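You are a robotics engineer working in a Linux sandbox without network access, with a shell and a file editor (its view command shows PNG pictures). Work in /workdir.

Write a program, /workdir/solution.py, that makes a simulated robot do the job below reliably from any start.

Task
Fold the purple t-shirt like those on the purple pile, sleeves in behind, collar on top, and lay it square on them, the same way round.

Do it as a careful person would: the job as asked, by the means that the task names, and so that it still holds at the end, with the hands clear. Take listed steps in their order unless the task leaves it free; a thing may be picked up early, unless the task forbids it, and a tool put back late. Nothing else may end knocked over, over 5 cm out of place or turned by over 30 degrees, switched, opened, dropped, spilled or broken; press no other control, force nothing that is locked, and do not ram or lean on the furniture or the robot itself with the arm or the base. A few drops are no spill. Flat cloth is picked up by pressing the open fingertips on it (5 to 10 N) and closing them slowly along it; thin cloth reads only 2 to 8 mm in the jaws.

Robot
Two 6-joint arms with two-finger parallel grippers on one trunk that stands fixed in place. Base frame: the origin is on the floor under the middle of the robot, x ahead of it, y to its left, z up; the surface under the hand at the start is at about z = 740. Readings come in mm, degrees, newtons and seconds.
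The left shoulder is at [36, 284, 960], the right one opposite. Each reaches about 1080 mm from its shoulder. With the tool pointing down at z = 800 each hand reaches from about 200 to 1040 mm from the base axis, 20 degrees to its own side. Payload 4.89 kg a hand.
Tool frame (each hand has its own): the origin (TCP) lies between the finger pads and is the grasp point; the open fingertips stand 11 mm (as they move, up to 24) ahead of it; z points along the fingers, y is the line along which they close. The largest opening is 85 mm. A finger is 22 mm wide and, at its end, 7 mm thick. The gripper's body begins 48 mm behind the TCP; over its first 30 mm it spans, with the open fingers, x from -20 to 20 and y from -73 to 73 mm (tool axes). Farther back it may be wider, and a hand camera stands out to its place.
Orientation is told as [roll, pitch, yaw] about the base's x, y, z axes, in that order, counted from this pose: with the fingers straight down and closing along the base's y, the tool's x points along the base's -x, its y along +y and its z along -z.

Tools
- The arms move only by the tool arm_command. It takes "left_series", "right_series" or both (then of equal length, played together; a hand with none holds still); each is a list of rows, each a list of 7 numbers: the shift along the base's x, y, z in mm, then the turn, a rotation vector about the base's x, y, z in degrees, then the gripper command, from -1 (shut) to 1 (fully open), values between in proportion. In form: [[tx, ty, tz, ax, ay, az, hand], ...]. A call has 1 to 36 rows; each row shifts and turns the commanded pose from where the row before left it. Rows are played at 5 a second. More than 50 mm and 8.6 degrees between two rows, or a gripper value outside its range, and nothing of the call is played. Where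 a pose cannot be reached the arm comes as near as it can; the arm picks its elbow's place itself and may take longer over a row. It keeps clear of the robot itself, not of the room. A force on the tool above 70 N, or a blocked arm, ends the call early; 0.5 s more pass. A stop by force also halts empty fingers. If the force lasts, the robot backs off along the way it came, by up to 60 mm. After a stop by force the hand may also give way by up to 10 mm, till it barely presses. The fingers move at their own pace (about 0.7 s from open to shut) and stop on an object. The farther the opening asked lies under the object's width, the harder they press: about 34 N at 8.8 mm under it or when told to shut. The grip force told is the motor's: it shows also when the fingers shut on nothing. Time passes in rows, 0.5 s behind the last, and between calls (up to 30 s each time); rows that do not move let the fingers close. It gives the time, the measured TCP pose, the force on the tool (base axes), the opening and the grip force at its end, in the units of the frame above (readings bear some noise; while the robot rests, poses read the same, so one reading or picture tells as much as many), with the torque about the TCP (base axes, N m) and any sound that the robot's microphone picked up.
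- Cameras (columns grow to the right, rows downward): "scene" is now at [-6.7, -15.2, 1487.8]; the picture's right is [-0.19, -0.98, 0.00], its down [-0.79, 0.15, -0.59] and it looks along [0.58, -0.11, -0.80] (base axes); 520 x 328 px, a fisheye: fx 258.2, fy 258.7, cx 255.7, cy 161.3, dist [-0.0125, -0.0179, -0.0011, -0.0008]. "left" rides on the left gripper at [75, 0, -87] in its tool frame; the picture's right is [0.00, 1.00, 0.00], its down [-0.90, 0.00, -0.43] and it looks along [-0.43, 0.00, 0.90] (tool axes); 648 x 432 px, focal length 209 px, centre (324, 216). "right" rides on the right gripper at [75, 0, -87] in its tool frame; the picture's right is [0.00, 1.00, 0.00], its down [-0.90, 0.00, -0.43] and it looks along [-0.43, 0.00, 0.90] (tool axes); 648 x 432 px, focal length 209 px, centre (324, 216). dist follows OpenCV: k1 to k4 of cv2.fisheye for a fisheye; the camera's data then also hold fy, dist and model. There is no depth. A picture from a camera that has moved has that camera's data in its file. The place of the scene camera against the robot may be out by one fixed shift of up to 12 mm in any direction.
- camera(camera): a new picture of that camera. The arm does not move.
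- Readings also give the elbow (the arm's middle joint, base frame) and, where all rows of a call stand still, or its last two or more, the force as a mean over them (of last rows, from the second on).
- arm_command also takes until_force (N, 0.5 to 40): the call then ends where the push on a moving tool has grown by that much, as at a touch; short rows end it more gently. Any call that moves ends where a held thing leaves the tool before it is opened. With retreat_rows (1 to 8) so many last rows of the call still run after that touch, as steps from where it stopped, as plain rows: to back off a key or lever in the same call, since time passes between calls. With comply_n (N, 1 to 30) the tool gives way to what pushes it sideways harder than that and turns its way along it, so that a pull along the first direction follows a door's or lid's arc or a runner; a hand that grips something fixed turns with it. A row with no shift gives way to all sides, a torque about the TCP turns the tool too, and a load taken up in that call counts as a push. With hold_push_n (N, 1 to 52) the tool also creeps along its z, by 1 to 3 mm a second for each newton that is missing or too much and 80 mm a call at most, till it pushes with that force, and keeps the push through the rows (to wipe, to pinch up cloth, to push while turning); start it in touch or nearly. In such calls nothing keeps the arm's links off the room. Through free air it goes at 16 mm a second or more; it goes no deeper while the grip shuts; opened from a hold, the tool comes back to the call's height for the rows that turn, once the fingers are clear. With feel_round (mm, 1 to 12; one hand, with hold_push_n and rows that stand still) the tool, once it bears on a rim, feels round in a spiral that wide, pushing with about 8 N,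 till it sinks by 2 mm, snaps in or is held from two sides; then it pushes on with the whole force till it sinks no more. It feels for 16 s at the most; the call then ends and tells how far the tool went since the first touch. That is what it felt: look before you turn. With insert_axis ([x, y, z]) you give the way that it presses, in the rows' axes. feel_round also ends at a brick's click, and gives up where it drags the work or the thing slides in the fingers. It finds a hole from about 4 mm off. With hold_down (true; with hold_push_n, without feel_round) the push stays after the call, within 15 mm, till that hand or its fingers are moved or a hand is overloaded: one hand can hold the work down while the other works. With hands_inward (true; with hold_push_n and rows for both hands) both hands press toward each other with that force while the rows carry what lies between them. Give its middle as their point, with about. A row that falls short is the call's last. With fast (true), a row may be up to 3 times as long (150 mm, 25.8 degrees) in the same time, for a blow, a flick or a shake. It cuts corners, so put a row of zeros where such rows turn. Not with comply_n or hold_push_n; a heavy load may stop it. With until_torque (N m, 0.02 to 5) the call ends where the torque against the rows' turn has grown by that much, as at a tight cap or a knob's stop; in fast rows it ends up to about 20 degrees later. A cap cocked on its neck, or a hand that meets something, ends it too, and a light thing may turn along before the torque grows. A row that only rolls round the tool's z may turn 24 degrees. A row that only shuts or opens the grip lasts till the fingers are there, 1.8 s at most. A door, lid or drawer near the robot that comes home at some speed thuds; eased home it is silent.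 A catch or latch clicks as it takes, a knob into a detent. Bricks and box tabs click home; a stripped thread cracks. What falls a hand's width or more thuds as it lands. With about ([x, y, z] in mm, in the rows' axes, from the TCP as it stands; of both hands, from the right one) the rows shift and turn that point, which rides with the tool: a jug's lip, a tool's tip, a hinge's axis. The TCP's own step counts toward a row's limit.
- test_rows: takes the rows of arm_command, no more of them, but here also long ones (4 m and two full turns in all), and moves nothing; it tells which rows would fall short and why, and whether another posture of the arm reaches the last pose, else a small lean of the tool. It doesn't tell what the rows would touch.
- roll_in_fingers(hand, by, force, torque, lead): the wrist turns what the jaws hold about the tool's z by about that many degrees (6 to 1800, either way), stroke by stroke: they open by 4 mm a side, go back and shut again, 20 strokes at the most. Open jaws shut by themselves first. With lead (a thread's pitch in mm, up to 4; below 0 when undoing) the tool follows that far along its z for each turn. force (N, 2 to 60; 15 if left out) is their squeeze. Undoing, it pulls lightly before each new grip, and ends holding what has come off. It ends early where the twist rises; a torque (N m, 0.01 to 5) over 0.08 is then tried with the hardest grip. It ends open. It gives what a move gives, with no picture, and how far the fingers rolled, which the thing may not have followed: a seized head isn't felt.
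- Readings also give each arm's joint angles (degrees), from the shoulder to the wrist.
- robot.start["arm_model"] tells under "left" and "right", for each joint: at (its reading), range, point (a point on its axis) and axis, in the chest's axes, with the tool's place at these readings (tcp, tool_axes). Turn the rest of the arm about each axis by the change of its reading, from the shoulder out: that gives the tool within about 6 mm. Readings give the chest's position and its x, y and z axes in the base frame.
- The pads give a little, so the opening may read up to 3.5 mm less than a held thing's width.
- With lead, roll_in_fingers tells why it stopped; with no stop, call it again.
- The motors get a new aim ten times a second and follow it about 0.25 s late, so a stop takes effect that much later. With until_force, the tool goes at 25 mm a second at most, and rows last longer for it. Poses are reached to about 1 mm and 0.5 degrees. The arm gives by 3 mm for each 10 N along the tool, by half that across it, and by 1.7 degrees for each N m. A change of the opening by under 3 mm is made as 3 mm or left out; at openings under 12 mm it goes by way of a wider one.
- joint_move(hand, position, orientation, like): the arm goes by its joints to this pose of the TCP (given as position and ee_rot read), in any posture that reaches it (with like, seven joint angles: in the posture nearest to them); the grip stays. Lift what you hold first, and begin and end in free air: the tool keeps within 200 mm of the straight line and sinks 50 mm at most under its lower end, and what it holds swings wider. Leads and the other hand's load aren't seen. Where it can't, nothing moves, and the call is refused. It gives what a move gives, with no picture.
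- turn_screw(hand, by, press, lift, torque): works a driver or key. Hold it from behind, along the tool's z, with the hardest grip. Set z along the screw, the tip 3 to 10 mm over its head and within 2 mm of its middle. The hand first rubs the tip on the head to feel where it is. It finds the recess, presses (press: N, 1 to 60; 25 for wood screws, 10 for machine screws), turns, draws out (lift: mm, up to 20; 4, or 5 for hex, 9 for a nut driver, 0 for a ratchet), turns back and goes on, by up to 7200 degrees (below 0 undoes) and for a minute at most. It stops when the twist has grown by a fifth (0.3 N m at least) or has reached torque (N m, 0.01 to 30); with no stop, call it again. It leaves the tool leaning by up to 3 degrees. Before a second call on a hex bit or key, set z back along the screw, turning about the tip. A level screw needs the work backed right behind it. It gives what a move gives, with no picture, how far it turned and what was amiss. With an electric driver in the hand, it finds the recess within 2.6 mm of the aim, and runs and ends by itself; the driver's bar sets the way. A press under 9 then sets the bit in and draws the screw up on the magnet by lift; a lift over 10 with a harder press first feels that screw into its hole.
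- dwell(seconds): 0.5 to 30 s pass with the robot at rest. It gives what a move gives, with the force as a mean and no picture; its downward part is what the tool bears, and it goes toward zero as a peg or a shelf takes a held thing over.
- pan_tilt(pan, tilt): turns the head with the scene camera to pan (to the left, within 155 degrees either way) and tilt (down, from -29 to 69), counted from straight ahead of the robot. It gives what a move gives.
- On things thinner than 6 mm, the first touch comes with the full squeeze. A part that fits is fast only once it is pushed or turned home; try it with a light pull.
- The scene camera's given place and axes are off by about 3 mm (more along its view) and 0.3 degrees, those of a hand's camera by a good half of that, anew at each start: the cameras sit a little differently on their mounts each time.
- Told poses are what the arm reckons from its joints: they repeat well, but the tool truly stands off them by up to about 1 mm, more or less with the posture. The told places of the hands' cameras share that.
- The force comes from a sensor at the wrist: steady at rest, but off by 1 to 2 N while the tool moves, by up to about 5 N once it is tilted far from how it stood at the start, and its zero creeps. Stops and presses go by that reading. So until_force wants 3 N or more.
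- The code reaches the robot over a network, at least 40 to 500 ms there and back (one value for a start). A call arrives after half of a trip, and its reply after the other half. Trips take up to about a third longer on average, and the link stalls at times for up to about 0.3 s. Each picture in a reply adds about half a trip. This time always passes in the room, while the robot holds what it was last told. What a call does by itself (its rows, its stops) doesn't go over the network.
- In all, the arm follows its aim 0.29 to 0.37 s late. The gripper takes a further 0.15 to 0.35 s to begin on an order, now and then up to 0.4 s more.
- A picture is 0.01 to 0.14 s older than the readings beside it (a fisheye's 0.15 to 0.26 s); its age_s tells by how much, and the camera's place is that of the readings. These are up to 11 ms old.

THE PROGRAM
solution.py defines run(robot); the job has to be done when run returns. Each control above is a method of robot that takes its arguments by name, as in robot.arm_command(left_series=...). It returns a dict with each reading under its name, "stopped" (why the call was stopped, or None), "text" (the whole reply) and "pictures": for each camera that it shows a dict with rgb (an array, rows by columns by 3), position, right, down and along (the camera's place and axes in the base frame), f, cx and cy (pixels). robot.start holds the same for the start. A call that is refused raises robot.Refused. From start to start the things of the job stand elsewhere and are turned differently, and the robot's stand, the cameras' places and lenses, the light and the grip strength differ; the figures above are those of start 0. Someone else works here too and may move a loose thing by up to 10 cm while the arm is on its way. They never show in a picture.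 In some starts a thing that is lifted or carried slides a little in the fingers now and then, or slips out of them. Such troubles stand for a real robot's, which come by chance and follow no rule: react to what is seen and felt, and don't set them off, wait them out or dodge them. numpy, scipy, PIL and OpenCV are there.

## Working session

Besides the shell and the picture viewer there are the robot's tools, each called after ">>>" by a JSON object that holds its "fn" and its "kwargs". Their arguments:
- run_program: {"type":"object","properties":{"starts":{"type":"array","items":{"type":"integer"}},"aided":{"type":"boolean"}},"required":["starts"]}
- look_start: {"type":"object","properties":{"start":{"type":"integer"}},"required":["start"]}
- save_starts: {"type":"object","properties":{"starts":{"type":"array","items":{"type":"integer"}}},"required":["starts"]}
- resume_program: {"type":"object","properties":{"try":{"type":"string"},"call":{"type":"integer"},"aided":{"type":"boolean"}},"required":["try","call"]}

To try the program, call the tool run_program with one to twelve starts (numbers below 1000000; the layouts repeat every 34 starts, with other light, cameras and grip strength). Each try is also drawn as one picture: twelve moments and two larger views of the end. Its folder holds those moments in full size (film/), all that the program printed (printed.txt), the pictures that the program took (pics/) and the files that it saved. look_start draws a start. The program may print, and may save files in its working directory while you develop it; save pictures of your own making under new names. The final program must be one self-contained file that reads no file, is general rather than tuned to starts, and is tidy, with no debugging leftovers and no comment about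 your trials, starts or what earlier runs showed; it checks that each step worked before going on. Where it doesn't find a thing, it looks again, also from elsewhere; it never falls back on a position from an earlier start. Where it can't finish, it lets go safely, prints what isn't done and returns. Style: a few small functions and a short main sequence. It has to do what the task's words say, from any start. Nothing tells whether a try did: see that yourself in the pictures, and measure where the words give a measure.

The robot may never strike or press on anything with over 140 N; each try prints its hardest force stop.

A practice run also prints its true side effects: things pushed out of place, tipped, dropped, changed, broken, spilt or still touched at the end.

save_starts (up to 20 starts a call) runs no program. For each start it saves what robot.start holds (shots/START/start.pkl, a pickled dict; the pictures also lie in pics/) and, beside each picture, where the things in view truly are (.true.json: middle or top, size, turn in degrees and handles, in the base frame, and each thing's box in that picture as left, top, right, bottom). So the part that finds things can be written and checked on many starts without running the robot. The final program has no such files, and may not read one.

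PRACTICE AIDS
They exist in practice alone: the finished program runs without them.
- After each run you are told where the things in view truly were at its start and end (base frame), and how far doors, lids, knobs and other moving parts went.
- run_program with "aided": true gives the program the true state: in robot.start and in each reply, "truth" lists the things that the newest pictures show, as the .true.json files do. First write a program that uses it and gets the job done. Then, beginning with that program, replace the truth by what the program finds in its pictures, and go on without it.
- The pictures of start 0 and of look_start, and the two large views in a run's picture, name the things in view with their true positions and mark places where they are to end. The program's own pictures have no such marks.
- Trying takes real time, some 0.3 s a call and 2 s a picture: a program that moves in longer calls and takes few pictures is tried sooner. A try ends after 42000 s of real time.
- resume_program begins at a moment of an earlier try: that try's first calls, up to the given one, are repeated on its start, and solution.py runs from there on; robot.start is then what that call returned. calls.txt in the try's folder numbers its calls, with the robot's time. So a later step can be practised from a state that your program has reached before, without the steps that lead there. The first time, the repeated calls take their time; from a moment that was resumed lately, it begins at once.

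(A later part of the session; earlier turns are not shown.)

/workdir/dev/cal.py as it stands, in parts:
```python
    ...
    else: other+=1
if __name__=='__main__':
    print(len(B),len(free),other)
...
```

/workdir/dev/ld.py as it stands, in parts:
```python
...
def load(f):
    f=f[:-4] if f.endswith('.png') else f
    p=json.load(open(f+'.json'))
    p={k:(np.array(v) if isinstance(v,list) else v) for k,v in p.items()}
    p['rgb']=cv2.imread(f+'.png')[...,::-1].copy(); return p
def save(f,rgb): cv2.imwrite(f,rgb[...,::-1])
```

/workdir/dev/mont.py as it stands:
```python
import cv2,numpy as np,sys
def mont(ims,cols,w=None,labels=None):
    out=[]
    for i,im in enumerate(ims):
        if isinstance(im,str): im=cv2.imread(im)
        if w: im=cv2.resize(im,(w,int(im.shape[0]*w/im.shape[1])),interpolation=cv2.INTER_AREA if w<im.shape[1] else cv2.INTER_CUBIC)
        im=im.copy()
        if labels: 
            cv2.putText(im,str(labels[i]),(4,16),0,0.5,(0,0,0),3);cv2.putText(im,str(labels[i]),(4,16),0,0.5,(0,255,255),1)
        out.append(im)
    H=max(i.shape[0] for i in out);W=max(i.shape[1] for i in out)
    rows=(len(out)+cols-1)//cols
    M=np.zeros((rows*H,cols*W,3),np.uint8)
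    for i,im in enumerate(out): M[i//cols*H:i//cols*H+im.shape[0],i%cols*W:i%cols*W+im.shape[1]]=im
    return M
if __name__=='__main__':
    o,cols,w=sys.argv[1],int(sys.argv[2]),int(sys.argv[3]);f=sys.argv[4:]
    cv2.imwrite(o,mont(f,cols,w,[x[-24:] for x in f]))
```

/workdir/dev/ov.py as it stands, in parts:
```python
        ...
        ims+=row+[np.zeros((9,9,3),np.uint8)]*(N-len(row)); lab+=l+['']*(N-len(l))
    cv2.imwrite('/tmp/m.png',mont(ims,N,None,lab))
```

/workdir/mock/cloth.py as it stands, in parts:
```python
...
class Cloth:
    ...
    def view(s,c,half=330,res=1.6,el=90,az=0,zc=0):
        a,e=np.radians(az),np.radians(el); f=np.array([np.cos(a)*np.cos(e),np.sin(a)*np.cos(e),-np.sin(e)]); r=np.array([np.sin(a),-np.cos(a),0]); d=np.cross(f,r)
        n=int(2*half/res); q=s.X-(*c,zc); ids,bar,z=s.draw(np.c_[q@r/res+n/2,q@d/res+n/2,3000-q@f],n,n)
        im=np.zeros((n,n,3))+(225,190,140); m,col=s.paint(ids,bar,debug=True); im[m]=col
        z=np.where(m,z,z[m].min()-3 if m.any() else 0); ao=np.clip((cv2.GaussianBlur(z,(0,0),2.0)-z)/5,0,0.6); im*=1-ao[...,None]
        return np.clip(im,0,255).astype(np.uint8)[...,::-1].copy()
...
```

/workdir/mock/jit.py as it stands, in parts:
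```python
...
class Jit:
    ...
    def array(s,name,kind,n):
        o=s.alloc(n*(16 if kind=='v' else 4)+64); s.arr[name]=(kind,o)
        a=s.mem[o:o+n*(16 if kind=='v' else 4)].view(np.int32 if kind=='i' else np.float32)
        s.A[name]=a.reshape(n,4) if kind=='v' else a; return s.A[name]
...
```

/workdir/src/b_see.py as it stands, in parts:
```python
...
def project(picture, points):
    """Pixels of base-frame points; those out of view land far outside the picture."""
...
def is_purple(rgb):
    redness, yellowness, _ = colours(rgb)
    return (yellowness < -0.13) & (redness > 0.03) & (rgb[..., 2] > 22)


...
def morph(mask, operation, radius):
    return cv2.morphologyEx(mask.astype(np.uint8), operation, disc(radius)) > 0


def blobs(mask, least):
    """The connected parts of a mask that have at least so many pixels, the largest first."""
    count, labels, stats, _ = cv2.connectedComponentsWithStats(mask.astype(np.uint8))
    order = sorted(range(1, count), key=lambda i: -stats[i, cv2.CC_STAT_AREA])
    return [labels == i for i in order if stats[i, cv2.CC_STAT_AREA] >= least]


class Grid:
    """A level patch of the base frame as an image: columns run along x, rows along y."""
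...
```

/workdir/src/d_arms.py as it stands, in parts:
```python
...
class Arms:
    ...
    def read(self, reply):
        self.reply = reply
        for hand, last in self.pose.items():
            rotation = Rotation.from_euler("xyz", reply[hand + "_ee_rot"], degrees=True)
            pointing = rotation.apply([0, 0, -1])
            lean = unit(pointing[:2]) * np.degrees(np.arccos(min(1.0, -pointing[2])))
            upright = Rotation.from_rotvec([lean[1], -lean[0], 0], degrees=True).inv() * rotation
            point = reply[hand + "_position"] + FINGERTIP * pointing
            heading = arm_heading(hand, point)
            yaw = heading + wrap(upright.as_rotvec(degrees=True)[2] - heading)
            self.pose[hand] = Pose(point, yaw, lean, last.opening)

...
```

View /workdir/runs/015_start24/film.png

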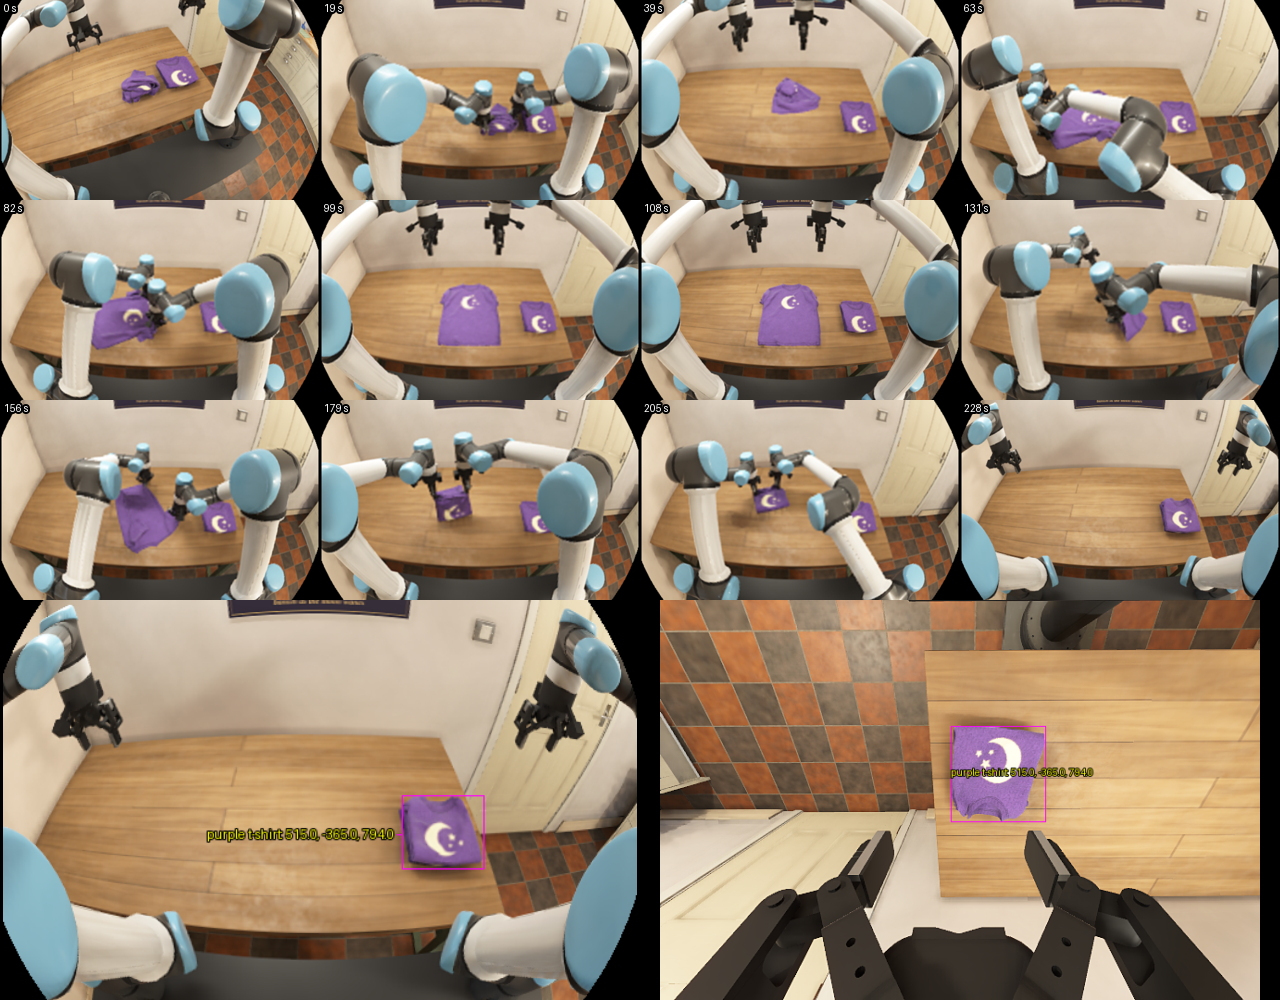

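```bash
cd /workdir; cat dev/ld.py; cat > dev/top.py <<'E'
"""top views of a run: python3 dev/top.py RUN  -> /tmp/m.png (each hand-camera look, rectified)"""
import sys,glob,json,os,re,numpy as np,cv2
from PIL import Image
sys.path.insert(0,'/workdir'); import solution as S
def pic(f):
    d=json.load(open(f[:-4]+'.json')); d['rgb']=np.array(Image.open(f).convert('RGB')); return d
def tiles(run,half=300,step=1.5,last=None):
    fs=sorted(glob.glob(f'/workdir/runs/{run}/pics/*_left.png')); out=[]
    for f in fs[-last:] if last else fs:
        n=int(os.path.basename(f)[:3]); g=f.replace('%03d_left'%n,'%03d_right'%(n+1))
        if not os.path.exists(g): continue
        ps=[pic(f),pic(g)]
        c=np.mean([p['position'][:2] for p in ps],0)
        grid=S.Grid(c,500,5.); m=S.morph(S.is_purple(grid.view(ps[0],750))&S.is_purple(grid.view(ps[1],750)),cv2.MORPH_OPEN,2)
        b=S.blobs(m,50)
        if b: c=grid.points[min(b,key=lambda k:np.linalg.norm(grid.points[k].mean(0)-c))].mean(0)
        grid=S.Grid(c,half,step); z=790 if f==fs[-1] and len(sys.argv)>3 else 748
        vs=[grid.view(p,z) for p in ps]; w=np.linalg.norm(grid.points-ps[0]['position'][:2],axis=-1)<np.linalg.norm(grid.points-ps[1]['position'][:2],axis=-1)
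        v=np.where(w[...,None],vs[0],vs[1]); v=np.ascontiguousarray(v.transpose(1,0,2)[::-1,::-1])
        cv2.putText(v,f'{run} {n}',(4,14),0,0.45,(255,255,255),1); out.append(v)
    return out
def sheet(ts,cols):
    while len(ts)%cols: ts.append(np.zeros_like(ts[0]))
    Image.fromarray(np.vstack([np.hstack(ts[i:i+cols]) for i in range(0,len(ts),cols)])).save('/tmp/m.png')
if __name__=='__main__':
    sheet(tiles(sys.argv[1],step=1.2),3)
E
rm -f /tmp/m.png; python3 dev/top.py 015_start24 1 1; ls runs/015_start24/film
```

```text
import json,cv2,numpy as np,sys
sys.path.insert(0,'/workdir/dev')
from lib import *
from mont import mont
def load(f):
    f=f[:-4] if f.endswith('.png') else f
    p=json.load(open(f+'.json'))
    p={k:(np.array(v) if isinstance(v,list) else v) for k,v in p.items()}
    p['rgb']=cv2.imread(f+'.png')[...,::-1].copy(); return p
def save(f,rgb): cv2.imwrite(f,rgb[...,::-1])
00_0s.png
01_19s.png
02_39s.png
03_63s.png
04_82s.png
05_99s.png
06_108s.png
07_131s.png
08_156s.png
09_179s.png
10_205s.png
11_228s.png
```

View /tmp/m.png

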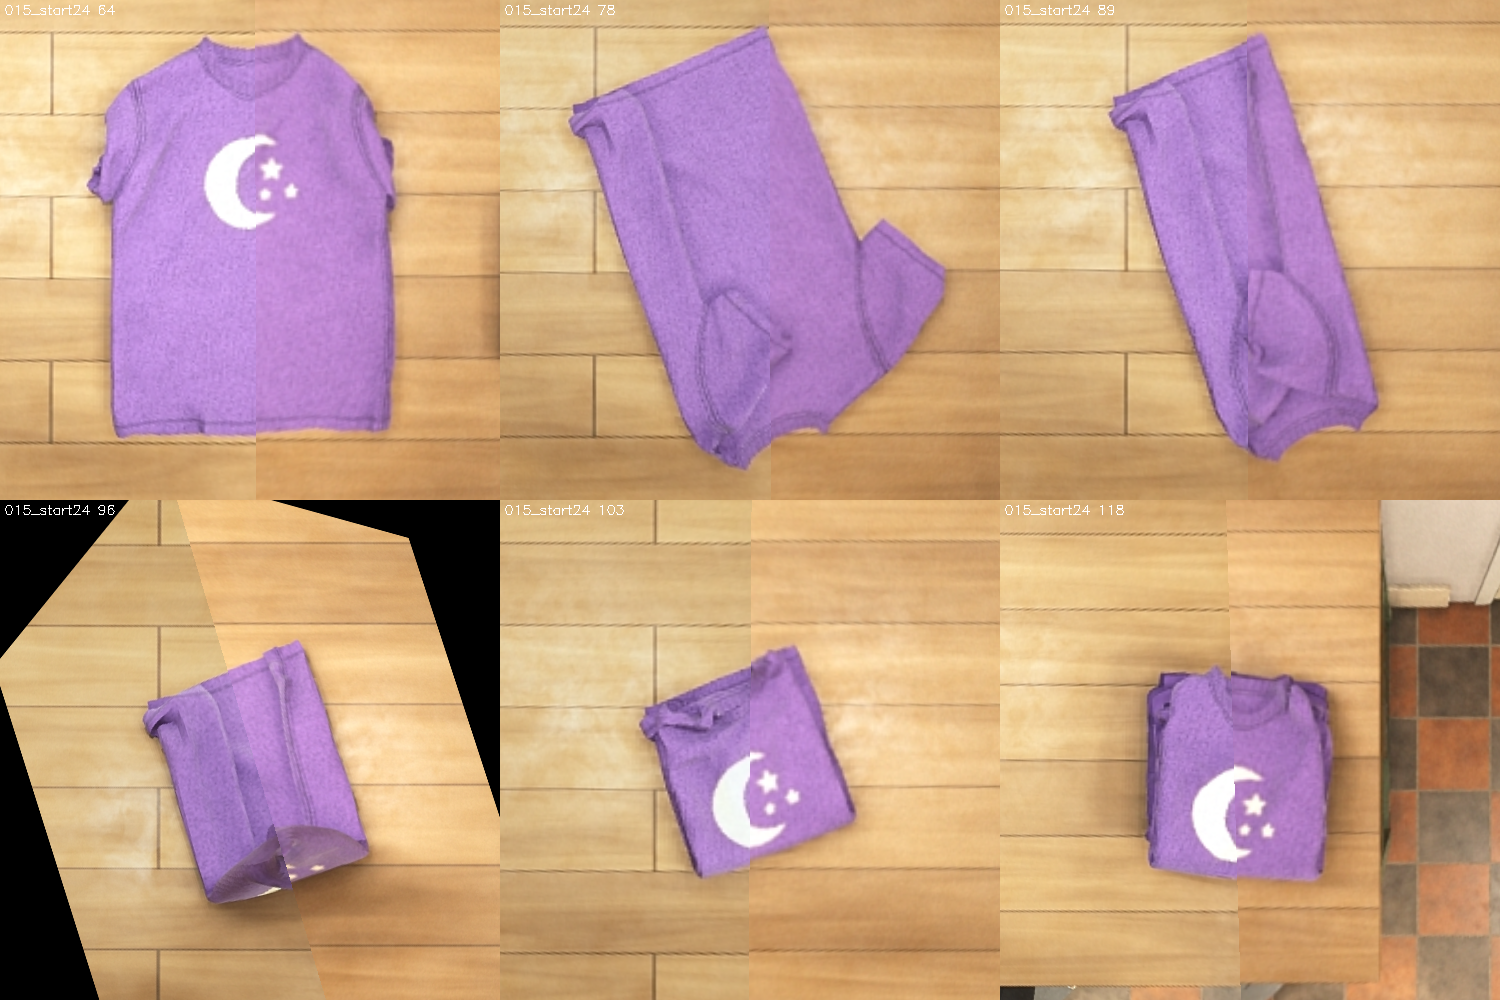

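```bash
cd /workdir; rm -f /tmp/m.png; python3 - <<'E'
from PIL import Image
import numpy as np
R='runs/015_start24/'
def crop(f,box,s=4):
    im=Image.open(R+f).convert('RGB').crop(box); return im.resize((500,500),Image.BICUBIC)
import sys; sys.path.insert(0,'dev'); sys.path.insert(0,'.')
import top, solution as S
def around(f,pt,half):
    p=top.pic(R+f); u=S.project(p,np.array([pt],float))[0]; return crop(f,(int(u[0]-half),int(u[1]-half),int(u[0]+half),int(u[1]+half)))
ts=[around('pics/103_left.png',(674,184,760),80),around('pics/104_right.png',(674,184,760),80),around('pics/113_scene.png',(420,-350,930),90),
around('pics/118_left.png',(534,-361,800),80),around('pics/119_right.png',(534,-361,800),80),around('pics/107_right.png',(534,-361,780),110)]
top.sheet([np.array(t) for t in ts],3)
print(Image.open(R+'film/11_228s.png').size)
E
grep -h -A12 '"folded' shots/24/pics/*scene.true.json | head -60
```

```text
(640, 400)
{"time_s": 0.0, "things": [{"name": "purple t-shirt", "centre": [511.0, -109.0, 766.0], "corners": [[422.0, -56.0, 750.0], [481.0, -224.0, 760.0], [651.0, -128.0, 746.0], [468.0, 2.0, 747.0]], "top_z": 821.0, "own_corners": [[424.0, -58.0, 742.0], [537.0, -180.0, 742.0], [556.0, -160.0, 756.0], [492.0, -33.0, 741.0]], "lies_open": 0.2, "neck": [616.0, -178.0, 748.0], "box": [196, 114, 260, 171]}, {"name": "folded purple t-shirt", "centre": [534.0, -361.0, 771.0], "size": [215.0, 244.0, 21.0], "yaw": -92.0, "tilt": 0, "foot_top_z": [761.0, 781.0], "box": [254, 91, 324, 144]}, {"name": "folded purple t-shirt", "centre": [543.0, -360.0, 750.0], "size": [215.0, 244.0, 21.0], "yaw": -95.0, "tilt": 0, "foot_top_z": [738.0, 762.0], "box": [253, 103, 319, 147]}]}
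```

View /tmp/m.png

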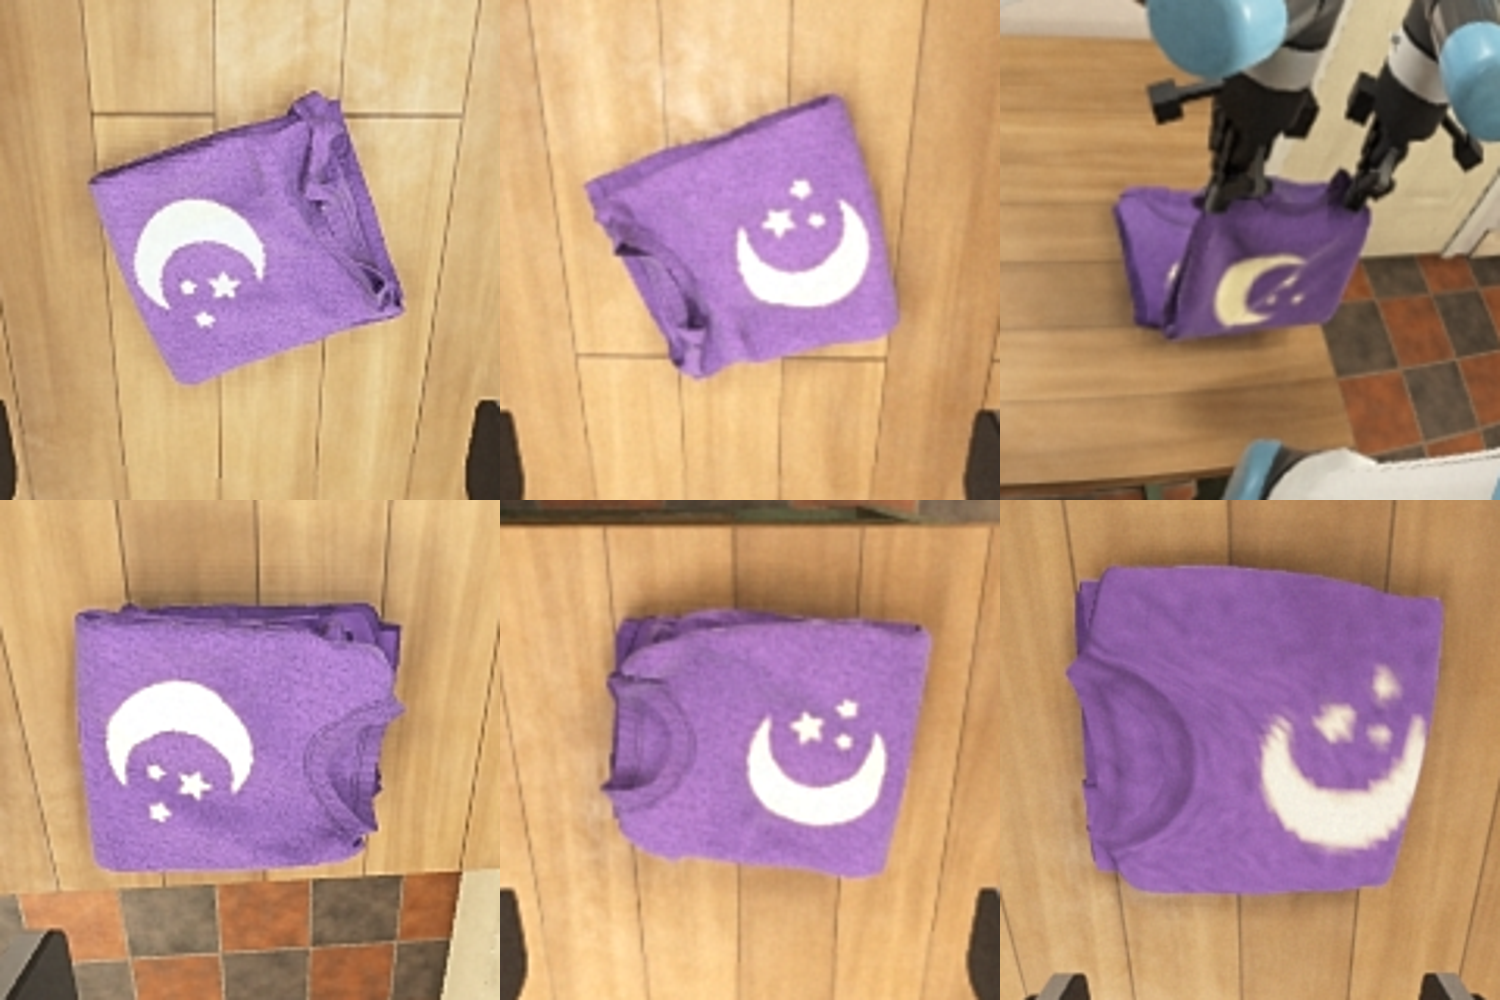

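```bash
cd /workdir; cat > dev/hm.py <<'E'
"""stereo height maps: python3 dev/hm.py RUN n [n...]"""
import sys,glob,os,numpy as np,cv2
sys.path.insert(0,'/workdir/dev'); sys.path.insert(0,'/workdir')
import top, solution as S
def hmap(ps,c,half=190,step=1.5,zs=np.arange(738,845,2.)):
    grid=S.Grid(c,half,step); sc=[]; vs=[]
    for z in zs:
        a,b=[grid.view(p,z) for p in ps]; vs.append(a//2+b//2)
        f=lambda v:(lambda g:cv2.GaussianBlur(g,(0,0),0.8)-cv2.GaussianBlur(g,(0,0),3))(np.log(v.astype(np.float32).mean(-1)+6))
        a,b=f(a),f(b); a=np.tanh(a/0.04); b=np.tanh(b/0.04); w=lambda x:cv2.GaussianBlur(x,(0,0),5)
        sc.append(w(a*b)/np.sqrt(w(a*a)*w(b*b)+1e-6))
    sc=np.array(sc); k=sc.argmax(0); h=zs[k]; h=cv2.medianBlur(h.astype(np.float32),5)
    ortho=np.take_along_axis(np.array(vs),k[None,...,None],0)[0]
    return grid,h,sc.max(0),ortho
def centre(ps):
    c=np.mean([p['position'][:2] for p in ps],0)
    grid=S.Grid(c,500,5.); m=S.morph(S.is_purple(grid.view(ps[0],770))&S.is_purple(grid.view(ps[1],770)),cv2.MORPH_OPEN,2)
    return grid.points[min(S.blobs(m,50),key=lambda k:np.linalg.norm(grid.points[k].mean(0)-c))].mean(0)
def tile(run,n):
    ps=[top.pic(f'/workdir/runs/{run}/pics/%03d_left.png'%n),top.pic(f'/workdir/runs/{run}/pics/%03d_right.png'%(n+1))]
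    grid,h,q,o=hmap(ps,centre(ps))
    col=cv2.applyColorMap(np.uint8(np.clip((h-738)/100,0,1)*255),cv2.COLORMAP_TURBO)[...,::-1].copy(); col[q<0.2]=0
    t=lambda v:cv2.resize(np.ascontiguousarray(v.transpose(1,0,2)[::-1,::-1]),(500,500),interpolation=cv2.INTER_NEAREST)
    col=t(col); o=t(o)
    for i in range(50,500,50):
        for j in range(50,500,50):
            v=h.T[::-1,::-1][int(i/500*len(h)),int(j/500*len(h))]; cv2.putText(col,'%d'%(v-740),(j-8,i+4),0,0.4,(0,0,0),1)
    return [o,col]
if __name__=='__main__':
    top.sheet(sum((tile(sys.argv[1],int(n)) for n in sys.argv[2:]),[]),2)
E
rm -f /tmp/m.png; python3 dev/hm.py 015_start24 103 118
```

```text
(no output)
```

View /tmp/m.png

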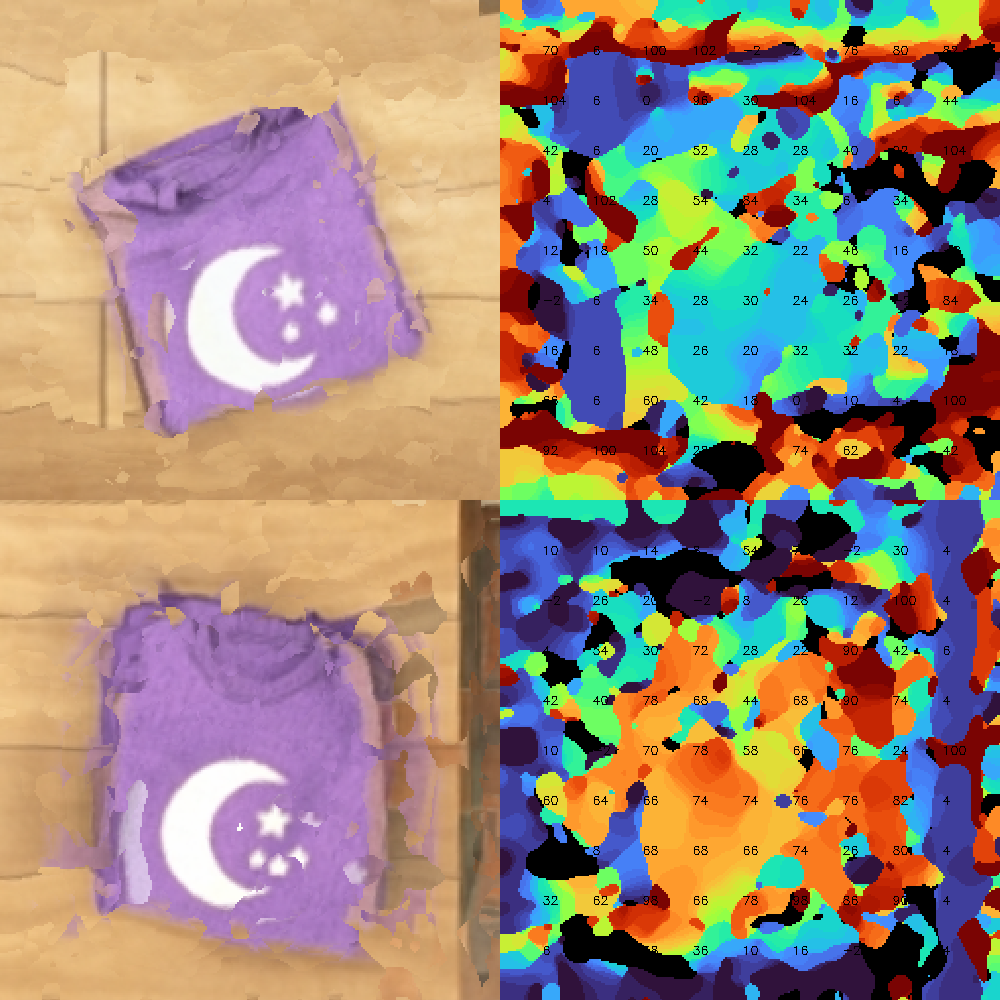

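```bash
cd /workdir; cat dev/layouts.py; grep -E '^==|!' runs/013_start13/log.txt | cut -c1-220 | tail -20; rm -f /tmp/m.png; time python3 dev/layouts.py | tail -40
```

```text
import sys,pickle,os;sys.path[:0]=['/workdir/dev','/workdir/mock']
from world import *
def all_layouts():
    f='/workdir/dev/layouts.pkl'
    if not os.path.exists(f):
        L=[]
        for n in range(34):
            st,P,tee,T=layout(n); L.append(dict(table=tuple(T),pile=tuple(P[0]),tee=tee))
        pickle.dump(L,open(f,'wb'))
    return pickle.load(open(f,'rb'))
def px(p,k=7.): p=np.asarray(p,float); return np.stack([(1100-p[...,1])/k,(1500-p[...,0])/k],-1).astype(np.int32)
def canvas(l,k=7.):
    im=np.full((int(1600/k),int(1950/k),3),255,np.uint8); T=S0.Box(*l['table']); P=S0.Box(*l['pile'])
    cv2.fillPoly(im,[px(T.corners(),k)],(170,210,240)); cv2.fillPoly(im,[px(P.corners(),k)],(180,60,150)); cv2.line(im,px(P.centre,k),px(P.place((122,0)),k),(255,255,255),1)
    for h,c in zip(HANDS,((255,0,0),(0,0,255))):
        for r in(300,895,1035): cv2.circle(im,px(S0.BASE[h],k),int(r/k),c,1)
    return im
if __name__=='__main__':
    ims=[]
    for n,l in enumerate(all_layouts()):
        im=canvas(l); cv2.fillPoly(im,[px(np.array(l['tee']['corners'])[:,:2])],(220,150,200)); ims.append(im); P=S0.Box(*l['pile'])
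        print(n,np.round(P.centre),round(P.heading),'L far/near',[round(np.linalg.norm(P.place(q)-S0.BASE['left'])) for q in((95,80),(-95,80))],'R',[round(np.linalg.norm(P.place(q)-S0.BASE['right'])) for q in((95,-80),(-95,-80))])
    cv2.imwrite('/tmp/m.png',mont(ims,7,None,range(34)))
== {'shoulder': (446, 118), 'open_s': 30, 'tries': 9, 'relax': [2, 4], 'slack1': 6, 'first_tol': 24, 'width': (196, 210), 'back2': (0, -6), 'tilt2': 30, 'strip_tol': 45, 'in3': 0, 'dip3': 3, 'land3': 40, 'tilt3': 40, 'pa
== LOOK 0 area 34731.25 print 187.5 support 272 Box(centre=array([1092.3,  -90.7]), heading=135.51387643905218, length=0, width=0)
== holds [(8.0, 510)]
== print pixels 20
== lay 7.2 Box(centre=array([ 432.4, -257.3]), heading=45, length=0, width=0) 1 442.79663299746767
== LOOK 1 area 48437.5 print 1731.25 support 239 Box(centre=array([ 700.9, -334.7]), heading=135.18562135075203, length=0, width=0)
== holds [(8.2, 510), (11.5, 510), (11.6, 510), (11.6, 510), (17.1, 510)]
== print pixels 8
== lay 6.0 Box(centre=array([ 450.4, -274.7]), heading=45, length=0, width=0) 1 497.97839778126314
== LOOK 2 area 41937.5 print 1331.25 support 265 Box(centre=array([ 442.4, -140.4]), heading=260.4019402128141, length=0, width=0)
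0 [ 500. -315.] 14 L far/near [816, 755] R [554, 367]
1 [ 526. -178.] -39 L far/near [838, 650] R [504, 417]
2 [ 473. -192.] 4 L far/near [727, 623] R [536, 353]
3 [ 724. -675.] 2 L far/near [1263, 1165] R [831, 664]
4 [ 482. -256.] 19 L far/near [748, 702] R [551, 363]
5 [ 550. -241.] -1 L far/near [827, 702] R [592, 406]
6 [ 610. -174.] -48 L far/near [909, 720] R [567, 502]
7 [ 681. -274.] -3 L far/near [950, 808] R [714, 527]
8 [ 490. -215.] 9 L far/near [744, 656] R [555, 366]
9 [ 548. -153.] 15 L far/near [731, 642] R [638, 448]
10 [ 448. -210.] 16 L far/near [698, 641] R [526, 336]
11 [ 498. -263.] 11 L far/near [781, 704] R [555, 365]
12 [ 721. -194.] 4 L far/near [917, 779] R [777, 589]
13 [461. -62.] -44 L far/near [718, 528] R [476, 459]
14 [ 784. -458.] -5 L far/near [1154, 1014] R [821, 632]
15 [ 505. -250.] 4 L far/near [791, 689] R [554, 365]
16 [632. -68.] -4 L far/near [790, 628] R [713, 548]
17 [ 546. -356.] 4 L far/near [898, 802] R [586, 397]
18 [ 593. -311.] 1 L far/near [902, 785] R [630, 440]
19 [469.  -7.] -6 L far/near [624, 467] R [591, 460]
20 [ 711. -196.] 2 L far/near [914, 773] R [763, 576]
21 [ 591. -251.] 9 L far/near [841, 741] R [646, 456]
22 [ 449. -336.] -4 L far/near [840, 734] R [478, 289]
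23 [ 527. -161.] -52 L far/near [845, 657] R [482, 448]
24 [ 534. -361.] -2 L far/near [907, 795] R [567, 377]
25 [ 368. -238.] -6 L far/near [718, 610] R [405, 234]
26 [ 447. -252.] -13 L far/near [791, 652] R [467, 298]
27 [ 573. -173.] -6 L far/near [808, 660] R [619, 447]
28 [ 585. -243.] -53 L far/near [946, 757] R [521, 453]
29 [ 399. -122.] -2 L far/near [638, 521] R [482, 327]
30 [ 499. -325.] 7 L far/near [838, 755] R [544, 354]
31 [ 655. -340.] -5 L far/near [979, 842] R [683, 493]
32 [ 453. -485.] -38 L far/near [1038, 865] R [458, 278]
33 [ 536. -251.] 4 L far/near [813, 706] R [584, 396]
real	0m0.906s
user	0m1.028s
sys	0m0.076s
```

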